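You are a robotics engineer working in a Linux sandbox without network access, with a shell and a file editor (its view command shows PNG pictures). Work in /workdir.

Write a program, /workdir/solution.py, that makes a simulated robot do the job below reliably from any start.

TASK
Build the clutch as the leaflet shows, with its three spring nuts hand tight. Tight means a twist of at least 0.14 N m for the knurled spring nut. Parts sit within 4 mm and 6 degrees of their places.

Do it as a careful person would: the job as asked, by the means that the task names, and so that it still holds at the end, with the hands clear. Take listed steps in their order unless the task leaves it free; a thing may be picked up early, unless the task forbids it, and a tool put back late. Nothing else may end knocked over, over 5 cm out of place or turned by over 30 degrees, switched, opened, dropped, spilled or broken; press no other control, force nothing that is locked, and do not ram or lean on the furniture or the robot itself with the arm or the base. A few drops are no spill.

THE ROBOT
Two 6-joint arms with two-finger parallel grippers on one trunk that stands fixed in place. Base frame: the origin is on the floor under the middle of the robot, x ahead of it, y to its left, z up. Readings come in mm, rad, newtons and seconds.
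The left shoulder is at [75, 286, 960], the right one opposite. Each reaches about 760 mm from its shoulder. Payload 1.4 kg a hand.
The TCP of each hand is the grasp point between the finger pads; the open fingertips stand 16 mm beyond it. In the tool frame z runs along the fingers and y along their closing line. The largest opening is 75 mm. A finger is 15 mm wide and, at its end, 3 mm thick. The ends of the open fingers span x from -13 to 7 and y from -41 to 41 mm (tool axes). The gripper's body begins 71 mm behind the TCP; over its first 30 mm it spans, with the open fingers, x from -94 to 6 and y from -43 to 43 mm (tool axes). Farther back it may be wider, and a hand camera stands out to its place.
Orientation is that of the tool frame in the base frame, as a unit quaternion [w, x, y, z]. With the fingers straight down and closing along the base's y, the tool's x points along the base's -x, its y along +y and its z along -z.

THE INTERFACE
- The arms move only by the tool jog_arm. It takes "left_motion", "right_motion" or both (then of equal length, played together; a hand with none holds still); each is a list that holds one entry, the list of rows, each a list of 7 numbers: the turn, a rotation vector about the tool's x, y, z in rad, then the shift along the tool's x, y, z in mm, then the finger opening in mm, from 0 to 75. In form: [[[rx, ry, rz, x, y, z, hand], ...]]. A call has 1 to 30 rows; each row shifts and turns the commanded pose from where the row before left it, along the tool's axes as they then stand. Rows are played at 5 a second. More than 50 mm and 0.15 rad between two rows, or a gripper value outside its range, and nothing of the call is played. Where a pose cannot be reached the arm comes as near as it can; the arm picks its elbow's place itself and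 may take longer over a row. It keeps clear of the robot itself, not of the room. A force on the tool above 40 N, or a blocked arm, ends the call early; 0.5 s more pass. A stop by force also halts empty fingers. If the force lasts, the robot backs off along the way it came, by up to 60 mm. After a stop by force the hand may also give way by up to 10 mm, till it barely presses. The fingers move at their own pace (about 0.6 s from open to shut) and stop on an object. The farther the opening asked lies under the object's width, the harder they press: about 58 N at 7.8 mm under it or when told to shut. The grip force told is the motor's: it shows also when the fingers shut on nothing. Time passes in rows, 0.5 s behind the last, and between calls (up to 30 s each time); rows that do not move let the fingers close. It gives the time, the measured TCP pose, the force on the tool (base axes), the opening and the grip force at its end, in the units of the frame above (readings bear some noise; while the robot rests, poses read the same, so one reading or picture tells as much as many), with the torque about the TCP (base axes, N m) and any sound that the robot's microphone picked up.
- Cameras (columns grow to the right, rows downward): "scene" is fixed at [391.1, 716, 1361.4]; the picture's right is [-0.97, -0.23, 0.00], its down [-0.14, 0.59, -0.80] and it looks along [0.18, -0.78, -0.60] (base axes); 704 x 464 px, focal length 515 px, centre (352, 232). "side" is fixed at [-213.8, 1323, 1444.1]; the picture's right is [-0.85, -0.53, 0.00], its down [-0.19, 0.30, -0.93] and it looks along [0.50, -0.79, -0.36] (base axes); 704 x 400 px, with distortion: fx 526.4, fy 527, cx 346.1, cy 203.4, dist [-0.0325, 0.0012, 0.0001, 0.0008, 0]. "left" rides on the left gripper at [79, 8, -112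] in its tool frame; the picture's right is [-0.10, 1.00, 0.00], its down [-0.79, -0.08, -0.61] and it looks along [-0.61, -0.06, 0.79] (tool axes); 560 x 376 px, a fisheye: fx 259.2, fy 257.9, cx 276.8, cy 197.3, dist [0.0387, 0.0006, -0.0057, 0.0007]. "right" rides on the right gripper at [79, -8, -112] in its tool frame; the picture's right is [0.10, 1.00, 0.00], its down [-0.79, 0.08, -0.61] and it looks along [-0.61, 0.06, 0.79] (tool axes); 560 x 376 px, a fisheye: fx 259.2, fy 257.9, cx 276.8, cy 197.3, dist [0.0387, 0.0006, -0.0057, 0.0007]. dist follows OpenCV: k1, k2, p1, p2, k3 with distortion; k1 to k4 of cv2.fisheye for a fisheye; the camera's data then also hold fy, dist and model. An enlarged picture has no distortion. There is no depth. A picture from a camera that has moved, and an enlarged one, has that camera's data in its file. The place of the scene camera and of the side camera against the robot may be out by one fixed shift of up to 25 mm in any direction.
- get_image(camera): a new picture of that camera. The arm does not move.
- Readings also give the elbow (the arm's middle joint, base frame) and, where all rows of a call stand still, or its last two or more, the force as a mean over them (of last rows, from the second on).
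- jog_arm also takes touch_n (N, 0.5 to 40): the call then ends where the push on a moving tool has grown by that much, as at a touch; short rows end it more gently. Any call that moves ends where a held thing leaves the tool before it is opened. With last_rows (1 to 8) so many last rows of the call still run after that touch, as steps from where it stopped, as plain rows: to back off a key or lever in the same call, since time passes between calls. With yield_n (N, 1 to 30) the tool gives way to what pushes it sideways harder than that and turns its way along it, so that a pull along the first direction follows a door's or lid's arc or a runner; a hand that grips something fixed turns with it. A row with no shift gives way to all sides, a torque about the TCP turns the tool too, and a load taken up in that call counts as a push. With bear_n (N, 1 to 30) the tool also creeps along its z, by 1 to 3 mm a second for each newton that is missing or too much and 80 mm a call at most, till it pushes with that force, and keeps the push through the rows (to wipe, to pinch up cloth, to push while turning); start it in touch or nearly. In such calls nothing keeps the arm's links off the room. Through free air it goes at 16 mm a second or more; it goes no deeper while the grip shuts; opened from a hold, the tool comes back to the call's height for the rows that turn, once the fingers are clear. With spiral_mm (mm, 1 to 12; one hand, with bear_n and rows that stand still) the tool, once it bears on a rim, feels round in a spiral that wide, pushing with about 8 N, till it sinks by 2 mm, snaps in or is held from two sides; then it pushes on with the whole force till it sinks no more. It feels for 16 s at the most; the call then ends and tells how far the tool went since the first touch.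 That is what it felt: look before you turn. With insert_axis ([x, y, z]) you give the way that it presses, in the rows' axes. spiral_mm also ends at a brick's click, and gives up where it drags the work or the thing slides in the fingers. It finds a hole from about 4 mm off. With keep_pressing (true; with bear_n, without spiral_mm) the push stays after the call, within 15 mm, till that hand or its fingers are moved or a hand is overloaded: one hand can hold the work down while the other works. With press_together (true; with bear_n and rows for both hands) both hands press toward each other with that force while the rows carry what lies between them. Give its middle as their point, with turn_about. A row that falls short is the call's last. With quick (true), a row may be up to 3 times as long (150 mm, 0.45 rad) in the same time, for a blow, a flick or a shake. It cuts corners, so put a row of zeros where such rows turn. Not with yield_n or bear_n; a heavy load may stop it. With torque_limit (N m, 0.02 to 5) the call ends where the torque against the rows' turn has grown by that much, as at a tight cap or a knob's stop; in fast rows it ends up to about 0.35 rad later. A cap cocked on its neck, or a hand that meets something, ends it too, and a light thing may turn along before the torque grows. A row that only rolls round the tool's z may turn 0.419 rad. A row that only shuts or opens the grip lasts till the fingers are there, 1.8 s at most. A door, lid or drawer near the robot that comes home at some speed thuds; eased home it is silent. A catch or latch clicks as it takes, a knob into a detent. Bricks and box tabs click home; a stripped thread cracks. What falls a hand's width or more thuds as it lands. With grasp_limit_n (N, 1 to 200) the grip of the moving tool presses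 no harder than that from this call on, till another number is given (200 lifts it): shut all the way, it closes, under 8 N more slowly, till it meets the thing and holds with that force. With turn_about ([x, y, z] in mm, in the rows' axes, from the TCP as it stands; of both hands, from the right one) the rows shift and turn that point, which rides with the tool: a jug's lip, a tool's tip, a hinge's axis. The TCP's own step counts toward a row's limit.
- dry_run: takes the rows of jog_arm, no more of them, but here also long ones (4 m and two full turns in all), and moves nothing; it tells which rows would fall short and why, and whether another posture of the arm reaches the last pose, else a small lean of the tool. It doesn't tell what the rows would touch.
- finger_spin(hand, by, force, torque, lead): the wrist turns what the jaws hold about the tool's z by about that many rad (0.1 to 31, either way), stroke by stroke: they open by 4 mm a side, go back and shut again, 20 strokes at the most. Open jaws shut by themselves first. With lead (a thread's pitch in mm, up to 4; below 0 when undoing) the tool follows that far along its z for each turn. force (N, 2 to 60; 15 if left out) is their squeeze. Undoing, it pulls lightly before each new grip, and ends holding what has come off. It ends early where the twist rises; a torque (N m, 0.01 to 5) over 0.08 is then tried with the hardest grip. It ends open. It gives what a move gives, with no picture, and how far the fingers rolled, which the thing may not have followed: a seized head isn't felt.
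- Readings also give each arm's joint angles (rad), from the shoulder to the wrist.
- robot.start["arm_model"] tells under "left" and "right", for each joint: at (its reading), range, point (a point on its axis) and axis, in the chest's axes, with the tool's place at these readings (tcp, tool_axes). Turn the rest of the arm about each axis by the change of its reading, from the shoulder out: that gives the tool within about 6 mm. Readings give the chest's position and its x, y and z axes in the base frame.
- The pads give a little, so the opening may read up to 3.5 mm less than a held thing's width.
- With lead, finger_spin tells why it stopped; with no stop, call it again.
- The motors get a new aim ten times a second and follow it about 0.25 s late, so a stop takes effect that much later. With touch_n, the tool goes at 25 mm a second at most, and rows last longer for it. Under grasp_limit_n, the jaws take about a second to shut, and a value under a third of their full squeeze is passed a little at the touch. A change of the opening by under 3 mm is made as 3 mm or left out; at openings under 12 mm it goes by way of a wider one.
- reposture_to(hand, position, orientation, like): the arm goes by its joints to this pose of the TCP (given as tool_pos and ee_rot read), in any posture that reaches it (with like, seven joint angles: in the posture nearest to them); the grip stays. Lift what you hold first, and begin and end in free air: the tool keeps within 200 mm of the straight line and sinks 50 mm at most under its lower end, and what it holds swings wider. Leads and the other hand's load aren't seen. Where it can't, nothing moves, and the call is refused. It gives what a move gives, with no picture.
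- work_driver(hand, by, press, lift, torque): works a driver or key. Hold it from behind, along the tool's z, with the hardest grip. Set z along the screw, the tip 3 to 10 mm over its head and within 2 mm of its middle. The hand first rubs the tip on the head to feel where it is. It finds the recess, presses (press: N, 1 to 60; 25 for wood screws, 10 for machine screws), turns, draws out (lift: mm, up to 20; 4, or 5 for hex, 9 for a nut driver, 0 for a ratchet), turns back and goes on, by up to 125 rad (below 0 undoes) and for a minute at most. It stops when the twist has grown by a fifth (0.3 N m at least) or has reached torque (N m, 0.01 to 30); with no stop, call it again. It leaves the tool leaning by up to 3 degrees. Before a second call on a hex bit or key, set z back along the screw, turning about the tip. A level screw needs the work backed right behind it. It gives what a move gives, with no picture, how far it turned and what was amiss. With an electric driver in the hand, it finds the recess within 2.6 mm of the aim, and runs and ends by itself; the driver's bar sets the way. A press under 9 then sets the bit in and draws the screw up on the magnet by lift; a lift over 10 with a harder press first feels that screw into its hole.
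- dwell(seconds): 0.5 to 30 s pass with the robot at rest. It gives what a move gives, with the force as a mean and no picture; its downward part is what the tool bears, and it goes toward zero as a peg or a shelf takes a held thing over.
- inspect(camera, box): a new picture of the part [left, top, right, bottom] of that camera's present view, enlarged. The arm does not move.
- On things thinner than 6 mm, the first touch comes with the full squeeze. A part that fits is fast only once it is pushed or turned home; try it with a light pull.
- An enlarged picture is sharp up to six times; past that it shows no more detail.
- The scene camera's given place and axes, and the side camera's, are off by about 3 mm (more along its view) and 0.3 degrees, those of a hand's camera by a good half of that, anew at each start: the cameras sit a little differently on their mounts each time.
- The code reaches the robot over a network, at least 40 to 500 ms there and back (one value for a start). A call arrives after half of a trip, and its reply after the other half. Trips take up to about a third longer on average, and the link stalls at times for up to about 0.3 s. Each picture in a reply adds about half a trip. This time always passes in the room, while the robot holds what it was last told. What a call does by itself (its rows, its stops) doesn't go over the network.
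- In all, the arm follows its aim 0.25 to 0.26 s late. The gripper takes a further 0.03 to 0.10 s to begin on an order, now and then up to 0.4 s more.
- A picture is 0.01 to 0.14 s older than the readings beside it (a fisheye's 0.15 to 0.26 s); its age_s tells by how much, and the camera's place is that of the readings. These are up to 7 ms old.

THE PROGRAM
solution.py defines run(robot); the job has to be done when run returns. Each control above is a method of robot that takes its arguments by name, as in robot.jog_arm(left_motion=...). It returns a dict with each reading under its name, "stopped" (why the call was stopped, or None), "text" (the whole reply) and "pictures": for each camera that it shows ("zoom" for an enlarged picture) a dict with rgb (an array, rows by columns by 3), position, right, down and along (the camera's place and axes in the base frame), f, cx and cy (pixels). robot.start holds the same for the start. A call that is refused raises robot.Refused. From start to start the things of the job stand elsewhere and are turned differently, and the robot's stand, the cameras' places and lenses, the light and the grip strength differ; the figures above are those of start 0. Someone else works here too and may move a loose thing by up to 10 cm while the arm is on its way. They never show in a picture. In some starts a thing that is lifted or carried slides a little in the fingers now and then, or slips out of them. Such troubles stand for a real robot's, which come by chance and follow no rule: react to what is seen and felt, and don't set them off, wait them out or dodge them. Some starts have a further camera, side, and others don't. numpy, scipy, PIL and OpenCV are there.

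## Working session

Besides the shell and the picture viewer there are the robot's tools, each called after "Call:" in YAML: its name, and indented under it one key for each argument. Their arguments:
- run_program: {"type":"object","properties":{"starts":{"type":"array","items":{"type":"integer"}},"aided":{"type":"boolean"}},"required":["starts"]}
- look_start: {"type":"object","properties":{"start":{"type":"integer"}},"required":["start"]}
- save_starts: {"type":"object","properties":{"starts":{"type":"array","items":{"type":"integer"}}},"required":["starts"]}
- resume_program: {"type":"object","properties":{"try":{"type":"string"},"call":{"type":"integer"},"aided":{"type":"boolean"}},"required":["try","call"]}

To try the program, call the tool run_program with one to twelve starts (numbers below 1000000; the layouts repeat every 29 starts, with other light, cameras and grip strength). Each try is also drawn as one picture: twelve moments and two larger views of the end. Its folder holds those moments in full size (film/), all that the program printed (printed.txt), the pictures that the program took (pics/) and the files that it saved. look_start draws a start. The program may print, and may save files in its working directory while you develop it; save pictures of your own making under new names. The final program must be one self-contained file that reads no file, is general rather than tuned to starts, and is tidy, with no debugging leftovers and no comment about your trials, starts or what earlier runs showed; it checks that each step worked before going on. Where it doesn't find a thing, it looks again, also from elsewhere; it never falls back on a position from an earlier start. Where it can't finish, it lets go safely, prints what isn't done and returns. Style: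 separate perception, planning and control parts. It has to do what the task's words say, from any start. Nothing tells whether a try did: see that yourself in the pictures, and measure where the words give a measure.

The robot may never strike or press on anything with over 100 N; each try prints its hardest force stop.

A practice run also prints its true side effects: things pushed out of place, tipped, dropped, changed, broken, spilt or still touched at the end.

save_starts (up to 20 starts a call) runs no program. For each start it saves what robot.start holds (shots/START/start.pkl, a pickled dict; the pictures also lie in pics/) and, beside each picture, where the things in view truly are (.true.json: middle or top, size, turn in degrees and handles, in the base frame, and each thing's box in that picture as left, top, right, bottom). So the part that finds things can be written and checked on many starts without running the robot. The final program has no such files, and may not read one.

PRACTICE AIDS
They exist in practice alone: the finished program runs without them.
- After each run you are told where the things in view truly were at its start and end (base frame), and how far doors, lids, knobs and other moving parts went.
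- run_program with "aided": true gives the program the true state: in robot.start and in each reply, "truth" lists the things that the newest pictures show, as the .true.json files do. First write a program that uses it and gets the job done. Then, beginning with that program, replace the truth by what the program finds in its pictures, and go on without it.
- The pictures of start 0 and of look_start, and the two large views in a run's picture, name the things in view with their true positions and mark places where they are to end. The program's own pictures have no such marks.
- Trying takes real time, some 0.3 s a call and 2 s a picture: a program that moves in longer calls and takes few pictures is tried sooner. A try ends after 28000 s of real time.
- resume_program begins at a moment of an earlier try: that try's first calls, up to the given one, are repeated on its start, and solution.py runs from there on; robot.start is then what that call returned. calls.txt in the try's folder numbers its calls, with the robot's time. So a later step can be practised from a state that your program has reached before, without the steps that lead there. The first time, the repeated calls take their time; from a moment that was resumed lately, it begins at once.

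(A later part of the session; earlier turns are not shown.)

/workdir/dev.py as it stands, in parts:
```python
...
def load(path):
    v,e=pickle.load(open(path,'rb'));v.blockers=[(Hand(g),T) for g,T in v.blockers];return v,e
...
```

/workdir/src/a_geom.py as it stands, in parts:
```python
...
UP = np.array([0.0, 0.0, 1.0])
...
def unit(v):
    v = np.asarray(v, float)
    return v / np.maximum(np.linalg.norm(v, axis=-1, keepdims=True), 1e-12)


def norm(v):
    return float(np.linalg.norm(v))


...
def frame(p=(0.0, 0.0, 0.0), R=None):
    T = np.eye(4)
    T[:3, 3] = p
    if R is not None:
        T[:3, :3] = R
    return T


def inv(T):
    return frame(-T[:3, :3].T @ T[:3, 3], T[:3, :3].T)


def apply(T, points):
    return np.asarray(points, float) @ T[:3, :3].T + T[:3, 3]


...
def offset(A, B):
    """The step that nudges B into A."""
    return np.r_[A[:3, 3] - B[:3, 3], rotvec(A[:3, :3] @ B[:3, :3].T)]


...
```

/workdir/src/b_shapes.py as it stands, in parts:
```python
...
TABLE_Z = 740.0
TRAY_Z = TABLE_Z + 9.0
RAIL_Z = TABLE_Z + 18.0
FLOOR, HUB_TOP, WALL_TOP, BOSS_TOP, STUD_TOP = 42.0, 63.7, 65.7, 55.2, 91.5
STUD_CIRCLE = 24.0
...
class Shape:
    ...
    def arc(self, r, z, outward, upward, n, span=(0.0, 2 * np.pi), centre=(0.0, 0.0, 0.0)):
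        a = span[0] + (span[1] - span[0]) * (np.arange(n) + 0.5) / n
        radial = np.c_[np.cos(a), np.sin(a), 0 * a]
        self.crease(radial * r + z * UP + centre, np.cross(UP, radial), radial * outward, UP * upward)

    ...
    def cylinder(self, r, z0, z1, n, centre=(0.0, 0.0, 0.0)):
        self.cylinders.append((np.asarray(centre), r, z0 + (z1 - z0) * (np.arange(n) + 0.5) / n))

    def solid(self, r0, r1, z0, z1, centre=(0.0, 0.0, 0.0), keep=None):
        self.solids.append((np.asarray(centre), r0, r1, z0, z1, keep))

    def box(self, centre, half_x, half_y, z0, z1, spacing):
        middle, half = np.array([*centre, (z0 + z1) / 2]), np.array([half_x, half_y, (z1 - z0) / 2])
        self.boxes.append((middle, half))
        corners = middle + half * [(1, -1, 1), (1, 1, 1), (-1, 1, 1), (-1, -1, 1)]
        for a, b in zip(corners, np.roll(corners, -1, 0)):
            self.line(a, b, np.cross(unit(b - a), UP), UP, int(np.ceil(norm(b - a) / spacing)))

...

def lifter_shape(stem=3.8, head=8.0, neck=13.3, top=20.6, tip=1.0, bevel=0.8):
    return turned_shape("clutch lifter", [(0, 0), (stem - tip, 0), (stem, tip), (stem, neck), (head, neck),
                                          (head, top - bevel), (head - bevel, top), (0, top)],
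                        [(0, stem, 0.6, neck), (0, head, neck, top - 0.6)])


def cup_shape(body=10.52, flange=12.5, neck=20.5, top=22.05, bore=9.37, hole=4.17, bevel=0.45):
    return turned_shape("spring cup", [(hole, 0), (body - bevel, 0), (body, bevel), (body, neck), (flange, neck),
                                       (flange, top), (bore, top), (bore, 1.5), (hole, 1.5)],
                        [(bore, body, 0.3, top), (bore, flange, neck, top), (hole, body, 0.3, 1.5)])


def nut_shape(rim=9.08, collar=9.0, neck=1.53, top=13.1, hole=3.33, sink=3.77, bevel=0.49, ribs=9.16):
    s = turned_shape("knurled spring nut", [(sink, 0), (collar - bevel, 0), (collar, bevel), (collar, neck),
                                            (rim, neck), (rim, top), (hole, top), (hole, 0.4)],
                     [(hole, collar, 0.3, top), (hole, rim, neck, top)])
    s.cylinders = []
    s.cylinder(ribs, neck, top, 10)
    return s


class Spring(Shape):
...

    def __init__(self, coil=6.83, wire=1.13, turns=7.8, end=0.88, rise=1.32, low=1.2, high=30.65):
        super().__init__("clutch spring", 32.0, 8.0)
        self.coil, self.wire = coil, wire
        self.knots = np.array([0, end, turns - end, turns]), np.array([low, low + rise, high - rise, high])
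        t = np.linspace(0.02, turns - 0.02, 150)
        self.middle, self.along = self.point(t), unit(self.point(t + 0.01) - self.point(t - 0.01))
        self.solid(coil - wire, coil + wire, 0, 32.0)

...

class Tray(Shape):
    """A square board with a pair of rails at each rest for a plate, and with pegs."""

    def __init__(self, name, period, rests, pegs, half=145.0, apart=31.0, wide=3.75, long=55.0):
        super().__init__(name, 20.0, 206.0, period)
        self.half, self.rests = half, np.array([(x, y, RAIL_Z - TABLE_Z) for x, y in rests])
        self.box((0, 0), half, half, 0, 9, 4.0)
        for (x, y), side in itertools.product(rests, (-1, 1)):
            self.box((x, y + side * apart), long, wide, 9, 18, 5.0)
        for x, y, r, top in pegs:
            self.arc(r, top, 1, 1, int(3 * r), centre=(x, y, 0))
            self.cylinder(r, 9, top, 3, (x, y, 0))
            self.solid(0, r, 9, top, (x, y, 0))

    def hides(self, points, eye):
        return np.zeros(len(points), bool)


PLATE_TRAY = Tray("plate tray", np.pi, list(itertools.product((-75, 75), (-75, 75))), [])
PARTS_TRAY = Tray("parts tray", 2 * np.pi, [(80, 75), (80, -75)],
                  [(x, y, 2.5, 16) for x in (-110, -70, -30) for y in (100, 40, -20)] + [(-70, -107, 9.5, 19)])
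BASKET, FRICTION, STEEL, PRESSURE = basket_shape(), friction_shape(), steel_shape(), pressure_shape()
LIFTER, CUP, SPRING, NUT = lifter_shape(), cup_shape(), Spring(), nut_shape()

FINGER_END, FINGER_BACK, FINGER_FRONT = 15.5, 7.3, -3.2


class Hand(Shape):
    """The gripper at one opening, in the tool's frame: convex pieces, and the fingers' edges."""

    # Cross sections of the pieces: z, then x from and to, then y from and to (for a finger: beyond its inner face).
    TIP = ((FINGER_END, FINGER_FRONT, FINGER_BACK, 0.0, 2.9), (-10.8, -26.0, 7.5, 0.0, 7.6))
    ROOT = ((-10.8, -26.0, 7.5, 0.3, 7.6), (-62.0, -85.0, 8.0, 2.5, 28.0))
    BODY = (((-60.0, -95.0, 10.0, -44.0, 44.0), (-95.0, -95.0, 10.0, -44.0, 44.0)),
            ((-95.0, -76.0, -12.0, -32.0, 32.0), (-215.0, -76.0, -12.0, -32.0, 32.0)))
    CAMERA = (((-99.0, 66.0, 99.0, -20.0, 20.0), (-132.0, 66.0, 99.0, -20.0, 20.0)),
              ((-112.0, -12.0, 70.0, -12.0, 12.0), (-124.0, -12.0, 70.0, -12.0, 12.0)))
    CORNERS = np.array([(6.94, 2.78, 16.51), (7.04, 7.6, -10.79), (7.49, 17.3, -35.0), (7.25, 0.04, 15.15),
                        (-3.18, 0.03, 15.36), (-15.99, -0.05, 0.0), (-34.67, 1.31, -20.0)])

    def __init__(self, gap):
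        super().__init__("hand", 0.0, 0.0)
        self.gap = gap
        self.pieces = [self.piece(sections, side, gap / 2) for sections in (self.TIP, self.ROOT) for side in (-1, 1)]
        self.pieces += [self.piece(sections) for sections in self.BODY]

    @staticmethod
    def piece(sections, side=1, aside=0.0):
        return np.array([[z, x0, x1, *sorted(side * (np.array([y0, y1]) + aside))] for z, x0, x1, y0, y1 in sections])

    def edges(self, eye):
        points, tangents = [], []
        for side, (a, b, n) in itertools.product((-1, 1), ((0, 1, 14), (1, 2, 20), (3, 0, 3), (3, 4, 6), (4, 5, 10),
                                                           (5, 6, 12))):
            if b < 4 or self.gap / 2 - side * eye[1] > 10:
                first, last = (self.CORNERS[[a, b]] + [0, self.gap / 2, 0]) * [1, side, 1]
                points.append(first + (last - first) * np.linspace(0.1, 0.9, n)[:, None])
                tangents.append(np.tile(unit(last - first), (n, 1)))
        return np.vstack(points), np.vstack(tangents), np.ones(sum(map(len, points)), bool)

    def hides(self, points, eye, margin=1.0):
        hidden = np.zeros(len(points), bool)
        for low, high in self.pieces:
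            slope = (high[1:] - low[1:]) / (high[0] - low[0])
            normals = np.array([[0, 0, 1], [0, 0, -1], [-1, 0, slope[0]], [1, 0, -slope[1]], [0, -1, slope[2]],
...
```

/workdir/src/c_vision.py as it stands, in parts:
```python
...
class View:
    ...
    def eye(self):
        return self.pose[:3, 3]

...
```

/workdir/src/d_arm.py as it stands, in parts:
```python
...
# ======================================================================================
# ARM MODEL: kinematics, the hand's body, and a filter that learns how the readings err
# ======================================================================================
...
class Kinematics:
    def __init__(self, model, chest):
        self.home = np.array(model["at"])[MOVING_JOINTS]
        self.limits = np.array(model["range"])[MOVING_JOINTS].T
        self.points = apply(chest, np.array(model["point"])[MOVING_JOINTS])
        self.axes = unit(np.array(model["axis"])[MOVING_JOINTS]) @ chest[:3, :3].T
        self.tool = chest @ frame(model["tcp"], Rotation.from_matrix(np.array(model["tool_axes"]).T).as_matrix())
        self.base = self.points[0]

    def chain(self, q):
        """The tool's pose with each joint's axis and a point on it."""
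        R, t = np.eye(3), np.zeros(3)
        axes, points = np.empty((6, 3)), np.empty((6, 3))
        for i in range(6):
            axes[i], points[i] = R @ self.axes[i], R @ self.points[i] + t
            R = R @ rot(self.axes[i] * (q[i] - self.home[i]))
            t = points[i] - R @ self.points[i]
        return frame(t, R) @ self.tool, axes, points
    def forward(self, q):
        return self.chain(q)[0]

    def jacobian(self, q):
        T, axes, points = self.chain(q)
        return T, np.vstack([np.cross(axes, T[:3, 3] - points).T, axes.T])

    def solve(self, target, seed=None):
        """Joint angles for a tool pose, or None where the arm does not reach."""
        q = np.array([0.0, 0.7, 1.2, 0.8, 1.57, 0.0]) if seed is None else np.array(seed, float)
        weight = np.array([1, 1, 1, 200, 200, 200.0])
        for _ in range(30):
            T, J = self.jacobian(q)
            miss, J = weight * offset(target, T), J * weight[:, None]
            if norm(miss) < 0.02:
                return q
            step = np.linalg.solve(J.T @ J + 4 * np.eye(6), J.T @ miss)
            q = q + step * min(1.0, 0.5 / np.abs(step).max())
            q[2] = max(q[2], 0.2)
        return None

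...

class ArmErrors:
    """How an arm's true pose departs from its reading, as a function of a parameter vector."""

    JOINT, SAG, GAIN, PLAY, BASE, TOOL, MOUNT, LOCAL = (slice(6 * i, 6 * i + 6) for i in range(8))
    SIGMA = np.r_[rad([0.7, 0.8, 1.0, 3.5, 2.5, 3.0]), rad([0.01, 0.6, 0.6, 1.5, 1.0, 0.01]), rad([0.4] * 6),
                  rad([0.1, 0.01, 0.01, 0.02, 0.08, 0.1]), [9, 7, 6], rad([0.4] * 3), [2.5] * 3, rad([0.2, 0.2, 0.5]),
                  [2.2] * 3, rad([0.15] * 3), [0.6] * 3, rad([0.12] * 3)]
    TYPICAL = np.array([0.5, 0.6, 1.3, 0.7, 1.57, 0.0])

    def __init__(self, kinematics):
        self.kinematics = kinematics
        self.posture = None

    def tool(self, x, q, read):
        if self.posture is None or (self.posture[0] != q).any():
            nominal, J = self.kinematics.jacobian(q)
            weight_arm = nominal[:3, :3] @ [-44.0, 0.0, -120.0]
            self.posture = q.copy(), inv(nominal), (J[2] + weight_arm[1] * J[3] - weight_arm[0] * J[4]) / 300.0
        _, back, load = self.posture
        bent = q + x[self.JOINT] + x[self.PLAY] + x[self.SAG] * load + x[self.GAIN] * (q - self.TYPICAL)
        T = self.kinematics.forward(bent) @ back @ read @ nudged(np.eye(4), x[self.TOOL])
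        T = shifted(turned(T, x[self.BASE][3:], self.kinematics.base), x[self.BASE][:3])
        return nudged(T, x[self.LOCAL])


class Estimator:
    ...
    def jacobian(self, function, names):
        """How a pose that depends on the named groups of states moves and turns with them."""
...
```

View /workdir/tmp/m.png

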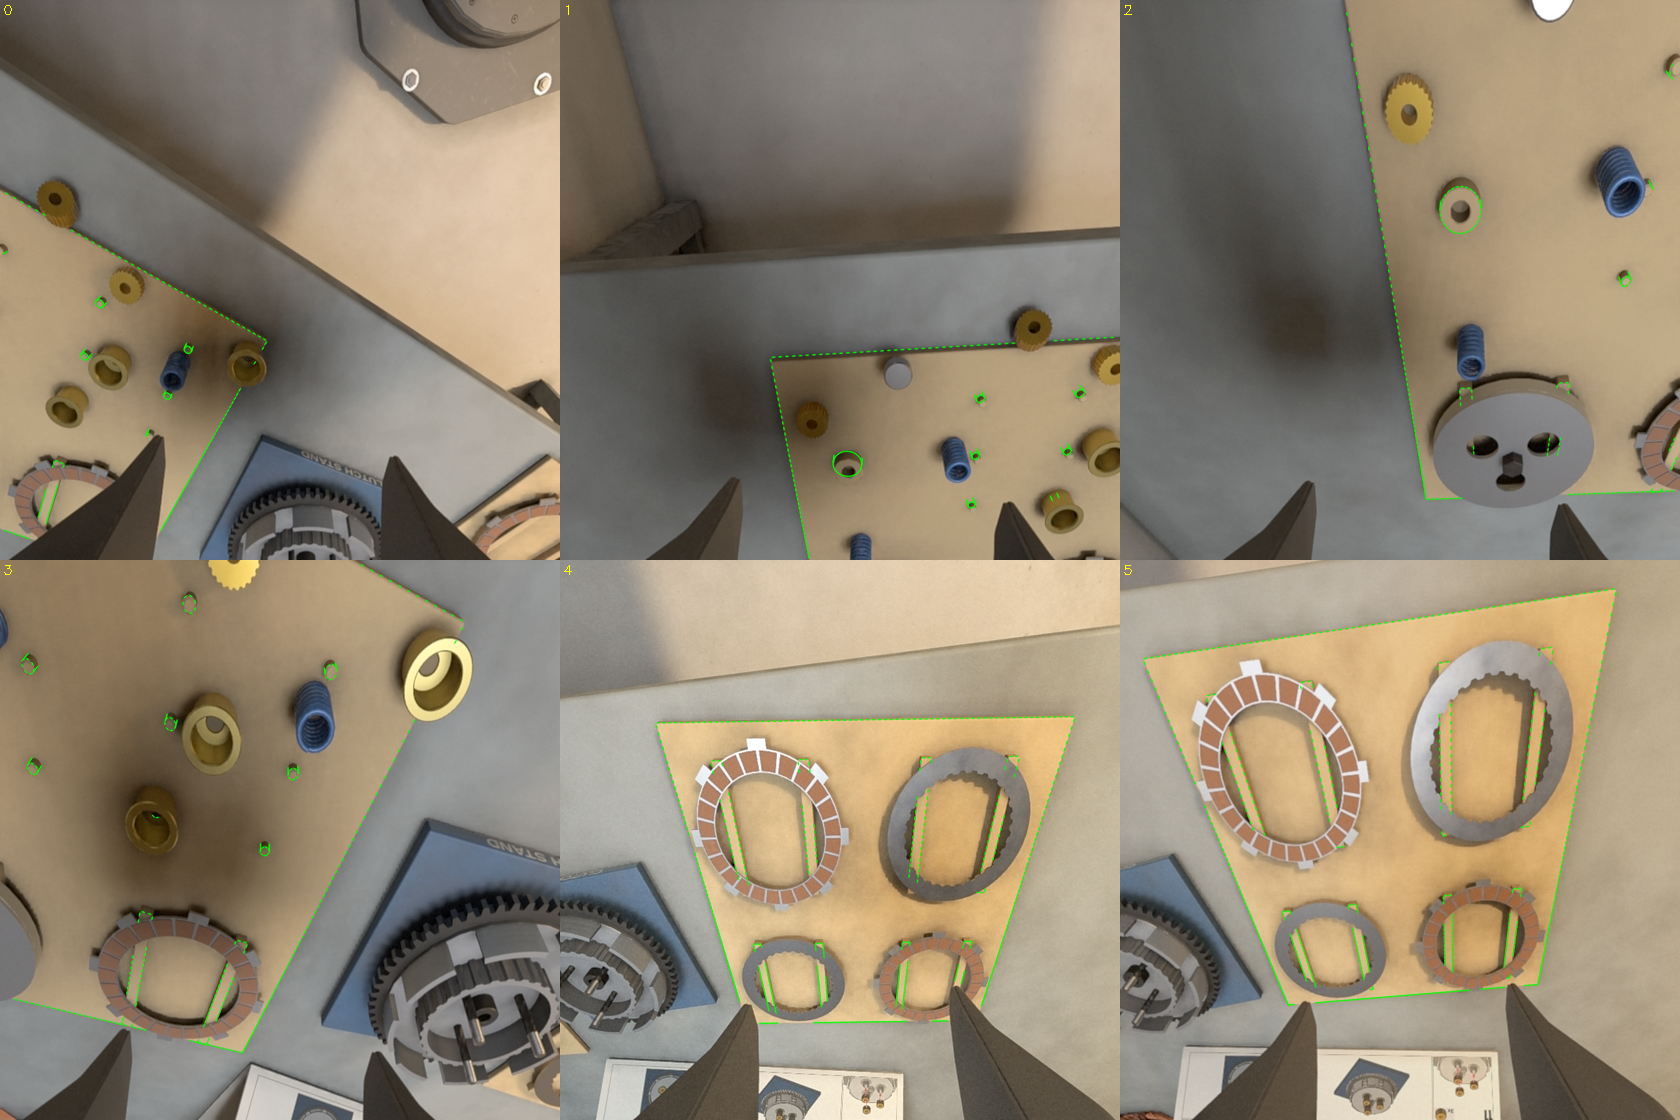

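```bash
cd /workdir && python3 - <<'E'
s=open('src/b_shapes.py').read()
a=s.index('class Tray(Shape)');b=s.index('BASKET, FRICTION, STEEL, PRESSURE = ')
s=s[:a]+'''class Tray(Shape):
    """A square board with a pair of rails at each rest for a plate, and with pegs (x, y, radius, top)."""

    HALF = 145.0

    def __init__(self, name, period, rests, pegs):
        super().__init__(name, 21.0, 206.0, period)
        self.rests = np.array([(x, y, 18.0) for x, y in rests])
        self.box((0, 0), self.HALF, self.HALF, 0, 9, 4.0)
        for (x, y), side in itertools.product(rests, (-31, 31)):
            self.box((x, y + side), 50, 4, 9, 18, 5.0)
        for x, y, r, top in pegs:
            self.arc(r, top, 1, 1, int(3 * r), centre=(x, y, 0))
            self.cylinder(r, 9, top, 3, (x, y, 0))
            self.solid(0, r, 9, top, (x, y, 0))

    def hides(self, points, eye):
        return np.zeros(len(points), bool)


PLATE_TRAY = Tray("plate tray", np.pi, list(itertools.product((-75, 75), (-75, 75))), [])
PARTS_TRAY = Tray("parts tray", 2 * np.pi, [(75, 75), (75, -75)],
                  [(x, y, 2.5, 17) for x in (-115, -75, -35) for y in (100, 40, -20)] + [(-75, -105, 9.5, 20)])
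'''+s[b:]
s=s.replace('''def lifter_shape(stem=3.8, head=8.0, neck=13.3, top=20.6, tip=1.0, bevel=0.8):
''','''def lifter_shape():
    stem, head, neck, top, tip, bevel = 3.8, 8.0, 13.3, 20.6, 1.0, 0.8
''').replace('''def cup_shape(body=10.52, flange=12.5, neck=20.5, top=22.05, bore=9.37, hole=4.17, bevel=0.45):
''','''def cup_shape():
    body, flange, neck, top, bore, hole, bevel = 10.52, 12.5, 20.5, 22.05, 9.37, 4.17, 0.45
''').replace('''def nut_shape(rim=9.08, collar=9.0, neck=1.53, top=13.1, hole=3.33, sink=3.77, bevel=0.49, ribs=9.16):
''','''def nut_shape():
    rim, collar, neck, top, hole, sink, bevel, ribs = 9.08, 9.0, 1.53, 13.1, 3.33, 3.77, 0.49, 9.16
''').replace('''    def __init__(self, coil=6.83, wire=1.13, turns=7.8, end=0.88, rise=1.32, low=1.2, high=30.65):
        super().__init__("clutch spring", 32.0, 8.0)
''','''    def __init__(self):
        super().__init__("clutch spring", 32.0, 8.0)
        coil, wire, turns, end, rise, low, high = 6.83, 1.13, 7.8, 0.88, 1.32, 1.2, 30.65
''').replace('RAIL_Z = TABLE_Z + 18.0\n','')
a=s.index('FINGER_END, FINGER_BACK')
s=s[:a]+'''FINGER_END, FINGER_BACK, FINGER_FRONT = 15.5, 7.3, -3.2


class Hand:
    """The gripper at one opening, in the tool's frame, as convex pieces that each want some berth."""

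    # A piece has two cross sections: z, x from and to, y from and to (for a finger: beyond its inner face).
    TIP = ((FINGER_END, FINGER_FRONT, FINGER_BACK, 0.0, 2.9), (-10.8, -26.0, 7.5, 0.0, 7.6))
    ROOT = ((-10.8, -26.0, 7.5, 0.3, 7.6), (-62.0, -85.0, 8.0, 2.5, 28.0))
    BODY = (((-60.0, -99.0, 10.0, -44.0, 44.0), (-95.0, -95.0, 10.0, -44.0, 44.0)),
            ((-95.0, -76.0, -12.0, -32.0, 32.0), (-215.0, -76.0, -12.0, -32.0, 32.0)))
    CAMERA = (((-104.0, 66.0, 89.0, -28.0, 28.0), (-124.0, 66.0, 102.5, -28.0, 28.0)),
              ((-112.0, -12.0, 70.0, -14.0, 14.0), (-130.0, -12.0, 70.0, -14.0, 14.0)))
    BERTHS = np.array([0.0, 0.0, 1.0, 1.0, 4.0, 4.0, 4.0, 4.0])

    def __init__(self, gap):
        self.gap = gap
        pieces = [self.piece(sections, side, gap / 2) for sections in (self.TIP, self.ROOT) for side in (-1, 1)]
        pieces += [self.piece(sections) for sections in self.BODY + self.CAMERA]
        self.planes = np.array([self.faces(*piece) for piece in pieces])
        self.corners = np.array([[(x, y, z) for z, *sides in piece for x in sides[:2] for y in sides[2:]]
                                 for piece in pieces])

    @staticmethod
    def piece(sections, side=1, aside=0.0):
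        return np.array([[z, x0, x1, *sorted(side * (np.array([y0, y1]) + aside))] for z, x0, x1, y0, y1 in sections])

    @staticmethod
    def faces(low, high):
        """The outward normals and offsets of a piece's six faces."""
        slope = (high[1:] - low[1:]) / (high[0] - low[0])
        normals = np.array([[0, 0, 1], [0, 0, -1], [-1, 0, slope[0]], [1, 0, -slope[1]], [0, -1, slope[2]],
                            [0, 1, -slope[3]]])
        limits = np.r_[low[0], -high[0], (low[1:] - slope * low[0]) * [-1, 1, -1, 1]]
        return np.c_[normals, limits] / np.linalg.norm(normals, axis=1)[:, None]

    def hides(self, points, eye):
        hidden = np.zeros(len(points), bool)
        for planes in self.planes[:6]:
            outside, rate = points @ planes[:, :3].T - planes[:, 3] - 1.0, (eye - points) @ planes[:, :3].T
            crossing = -outside / np.where(np.abs(rate) < 1e-9, 1e-9, rate)
            hidden |= np.where(rate < 0, crossing, 0).max(1) < np.where(rate >= 0, crossing, 1).min(1)
        return hidden

    def clearance(self, points):
        """How far the nearest of some points stays outside the pieces' berths."""
        planes = self.planes.reshape(-1, 4)
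        outside = (planes[:, :3] @ points.T - planes[:, 3:]).reshape(len(self.planes), 6, -1).max(1)
        return float((outside - self.BERTHS[:, None]).min(initial=np.inf))


@functools.lru_cache(maxsize=None)
def hand(gap):
    return Hand(gap)


class Fingers:
    """The edges of the fingers at one opening, as a thing to be fitted."""

    CORNERS = np.array([(6.94, 2.78, 16.51), (7.04, 7.6, -10.79), (7.49, 17.3, -35.0), (7.25, 0.04, 15.15),
                        (-3.18, 0.03, 15.36), (-15.99, -0.05, 0.0), (-34.67, 1.31, -20.0)])
    EDGES = ((0, 1, 14), (1, 2, 20), (3, 0, 3), (3, 4, 6), (4, 5, 10), (5, 6, 12))

    def __init__(self, gap):
        self.gap = gap

    def edges(self, eye):
        points, tangents = [], []
        for side, (a, b, n) in itertools.product((-1, 1), self.EDGES):
            if b < 4 or self.gap / 2 - side * eye[1] > 10:
                first, last = (self.CORNERS[[a, b]] + [0, self.gap / 2, 0]) * [1, side, 1]
                points.append(first + (last - first) * np.linspace(0.1, 0.9, n)[:, None])
                tangents.append(np.tile(unit(last - first), (n, 1)))
        return np.vstack(points), np.vstack(tangents), np.ones(sum(map(len, points)), bool)

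    def hides(self, points, eye):
        return np.zeros(len(points), bool)
'''
open('src/b_shapes.py','w').write(s)

s=open('src/d_arm.py').read()
s=s.replace("# ARM MODEL: kinematics, the hand's body, and a filter","# ARM MODEL: kinematics, and a filter")
s=s.replace('''        self.base = self.points[0]
''','''        self.base = self.points[0]
        self.side = self.axes[1]
        outward = np.cross(self.side, UP)
        roll_axis = self.axes[5]
        wrist = self.points[5] + roll_axis * ((self.points[4] - self.points[5]) @ roll_axis)
        self.wrist, self.roll_axis = apply(inv(self.tool), wrist), roll_axis @ self.tool[:3, :3]
        self.shoulder = np.array([(self.points[1] - self.base) @ outward, self.points[1][2]])
        self.links = [norm(b - a) for a, b in zip(self.points[1:4], [*self.points[2:4], wrist])]
        self.zero = self.home - self.angles(self.tool)[0]
''').replace('''        self.side = self.axes[1]
        outward = np.cross(self.side, UP)
        roll_axis = self.axes[5]
''','''        outward, roll_axis = np.cross(self.axes[1], UP), self.axes[5]
''')
a=s.index('    def solve(self');b=s.index('class ArmErrors')
s=s[:a]+'''    def angles(self, poses):
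        """The angles between the links for tool poses, and the length that the arm has to spare."""
        R = poses[..., :3, :3]
        wrist, roll_axis = R @ self.wrist + poses[..., :3, 3], R @ self.roll_axis
        away = wrist - self.base
        azimuth = np.arctan2(away[..., 1], away[..., 0])
        outward = np.stack([np.cos(azimuth), np.sin(azimuth), 0 * azimuth], -1)
        side = np.cross(UP, outward)
        lean = np.arctan2(-(roll_axis * outward).sum(-1), -roll_axis[..., 2]) + np.pi
        upper, fore, last = self.links
        r = np.hypot(away[..., 0], away[..., 1]) - self.shoulder[0] - last * np.sin(lean)
        z = wrist[..., 2] - self.shoulder[1] - last * np.cos(lean)
        span = np.hypot(r, z)
        bend = np.arccos(np.clip((span ** 2 - upper ** 2 - fore ** 2) / (2 * upper * fore), -1, 1))
        rise = np.arctan2(r, z) - np.arctan2(fore * np.sin(bend), upper + fore * np.cos(bend))
        yaw_axis = unit(np.cross(side, roll_axis))
        roll = np.arctan2((np.cross(yaw_axis, R[..., 0]) * roll_axis).sum(-1), (yaw_axis * R[..., 0]).sum(-1))
        yaw = -np.arcsin(np.clip((roll_axis * side).sum(-1), -1, 1))
        return np.stack([azimuth, rise, bend, lean - rise - bend, yaw, roll], -1), upper + fore - span

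    def solve(self, poses):
        """Joint angles for tool poses, and the length to spare (below zero where the arm is too short)."""
        angles, spare = self.angles(poses)
        return angles + self.zero, spare

    def margin(self, q, spare):
        """How far (rad) postures are from a joint's stop or from the stretched arm."""
        return np.minimum(np.minimum(q - self.limits[0], self.limits[1] - q).min(-1), spare / 150.0)

    def skeleton(self, q):
        """Points along the links and the gripper."""
        T, _, points = self.chain(q)
        path = [*points[1:4], *apply(T, [self.wrist, (-44, 0, -80), (0, 0, 0), (0, 0, -110), (85, 0, -115)])]
        return np.vstack([np.linspace(a, b, 5) for a, b in zip(path, path[1:])])


'''+s[b:]
s=s.replace('''    def tool(self, x, q, read):
        if self.posture''','''    def slack(self, x, q):
        """Roughly, the true joint angles less their readings."""
        return x[self.JOINT] + x[self.GAIN] * (q - self.TYPICAL) + x[self.SAG] * self.TYPICAL_LOAD

    def tool(self, x, q, read):
        if self.posture''').replace('''    TYPICAL = np.array([0.5, 0.6, 1.3, 0.7, 1.57, 0.0])
''','''    TYPICAL = np.array([0.5, 0.6, 1.3, 0.7, 1.57, 0.0])
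    TYPICAL_LOAD = np.array([0.0, -1.5, -0.9, -0.3, 0.0, 0.0])
''')
open('src/d_arm.py','w').write(s)
E
cat > tmp/t.py <<'E'
import sys; sys.path.insert(0,'/workdir/src')
from d_arm import *
import pickle,time
np.set_printoptions(precision=3,suppress=True,linewidth=200)
rng=np.random.default_rng(0)
for s in (0,9,14):
  d=pickle.load(open(f'/workdir/shots/{s}/start.pkl','rb'))
  chest = frame(d["chest position"], Rotation.from_matrix(np.array(d["chest axes"]).T).as_matrix())
  for n in('left','right'):
    K=Kinematics(d['arm_model'][n],chest)
    Q=rng.uniform([-1,-.3,.6,-1,.5,-2],[1,1.2,2,1.5,2.6,2],(200,6));T=np.array([K.forward(q) for q in Q])
    t=time.time();q,sp=K.solve(T);t=time.time()-t
    e=np.array([offset(K.forward(a),b) for a,b in zip(q,T)])
    print(n,K.links,K.zero,np.percentile(np.abs(q-Q).max(1),[50,90,100]),np.percentile(np.abs(e[:,:3]).max(1),[50,90,100]),t)
q=np.array([.5,1.,.9,.4,1.57,0]);nominal,J=K.jacobian(q);w=nominal[:3,:3]@[-44.,0,-120];print(nominal,(J[2]+w[1]*J[3]-w[0]*J[4])/300)
E
python3 tmp/t.py
```

```text
left [263.97480940423094, 252.2117364438063, 74.0298841584615] [ 1.512 -0.115 -0.212 -2.815  1.571  3.142] [6.283 6.283 6.357] [ 414.171  882.27  1121.066] 0.00034117698669433594
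right [264.01677976977135, 252.2703906525695, 73.98508730833507] [ 0.     0.     0.24  -0.24   1.571 -0.   ] [0.    0.001 6.283] [0.067 0.092 0.104] 0.0003197193145751953
left [263.95901196966173, 252.19966296567486, 73.99081108200554] [ 0.877 -0.121 -0.227  3.49   1.571  3.142] [6.949 7.376 7.632] [ 348.392  865.505 1286.788] 0.00030422210693359375
right [264.0345810684654, 252.297760592519, 74.00944374814414] [ 0.     0.     0.24  -0.24   1.571  0.   ] [0.    0.001 0.001] [0.093 0.144 0.168] 0.00032138824462890625
left [264.0061741702266, 252.33299427542167, 73.9993512264508] [-1.171 -0.193 -0.16  -2.789  1.571 -3.142] [6.283 6.283 6.31 ] [ 376.024  834.462 1194.353] 0.0003108978271484375
right [264.02986573492035, 252.19250583631546, 73.97293070454191] [ 0.    -0.     0.24  -0.24   1.571  0.   ] [0.    0.    6.283] [0.04  0.058 0.066] 0.00025582313537597656
[[ -0.585  -0.48    0.654 624.437]
 [ -0.319   0.877   0.358   8.511]
 [ -0.746   0.001  -0.666 887.084]
 [  0.      0.      0.      1.   ]] [ 0.    -1.877 -1.136 -0.299 -0.    -0.   ]
```

```bash
cd /workdir && wc -l src/*.py && cat src/a_geom.py
```

```text
  104 src/a_geom.py
  420 src/b_shapes.py
  207 src/c_vision.py
  238 src/d_arm.py
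  157 src/e_control.py
 1126 total
import functools
import itertools

import cv2
import numpy as np
from scipy.spatial.transform import Rotation

# ======================================================================================
# GEOMETRY: poses are 4 x 4 matrices, lengths are mm, angles are rad unless named deg
# ======================================================================================
UP = np.array([0.0, 0.0, 1.0])
rad, deg = np.radians, np.degrees


def unit(v):
    v = np.asarray(v, float)
    return v / np.maximum(np.linalg.norm(v, axis=-1, keepdims=True), 1e-12)


def norm(v):
    return float(np.linalg.norm(v))


def rot(vector):
    return cv2.Rodrigues(np.asarray(vector, float).reshape(3, 1).copy())[0]


def rotvec(R):
    return Rotation.from_matrix(R).as_rotvec()


def rot_z(angle):
    return rot([0.0, 0.0, angle])


def frame(p=(0.0, 0.0, 0.0), R=None):
    T = np.eye(4)
    T[:3, 3] = p
    if R is not None:
        T[:3, :3] = R
    return T


def inv(T):
    return frame(-T[:3, :3].T @ T[:3, 3], T[:3, :3].T)


def apply(T, points):
    return np.asarray(points, float) @ T[:3, :3].T + T[:3, 3]


def shifted(T, d):
    return frame(T[:3, 3] + d, T[:3, :3])


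def turned(T, vector, pivot=None):
    """T turned by a rotation vector of the parent frame about a point (its origin by default)."""
    pivot = T[:3, 3] if pivot is None else np.asarray(pivot, float)
    R = rot(vector)
    return frame(pivot + R @ (T[:3, 3] - pivot), R @ T[:3, :3])


def nudged(T, step):
    """T shifted by step[:3] and turned by step[3:] about its origin, along the parent's axes."""
    return frame(T[:3, 3] + step[:3], rot(step[3:]) @ T[:3, :3])


def offset(A, B):
    """The step that nudges B into A."""
    return np.r_[A[:3, 3] - B[:3, 3], rotvec(A[:3, :3] @ B[:3, :3].T)]


def small_offset(A, B):
    R = A[:3, :3] @ B[:3, :3].T
    return np.r_[A[:3, 3] - B[:3, 3], (R[2, 1] - R[1, 2]) / 2, (R[0, 2] - R[2, 0]) / 2, (R[1, 0] - R[0, 1]) / 2]


def wrap(angle, period=2 * np.pi):
    return (angle + period / 2) % period - period / 2


def yaw_of(T):
    return float(np.arctan2(T[1, 0] - T[0, 1], T[0, 0] + T[1, 1]))


def angle_between(a, b):
    return float(np.arctan2(norm(np.cross(a, b)), np.dot(a, b)))


def tilt_of(T):
    return angle_between(T[:3, 2], UP)


def swing(a, b):
    """The shortest rotation vector that takes direction a to direction b."""
    return unit(np.cross(a, b)) * angle_between(a, b)


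def heading(angle):
    return np.array([np.cos(angle), np.sin(angle), 0.0])


def skew(v):
    return np.array([[0, -v[2], v[1]], [v[2], 0, -v[0]], [-v[1], v[0], 0.0]])
```

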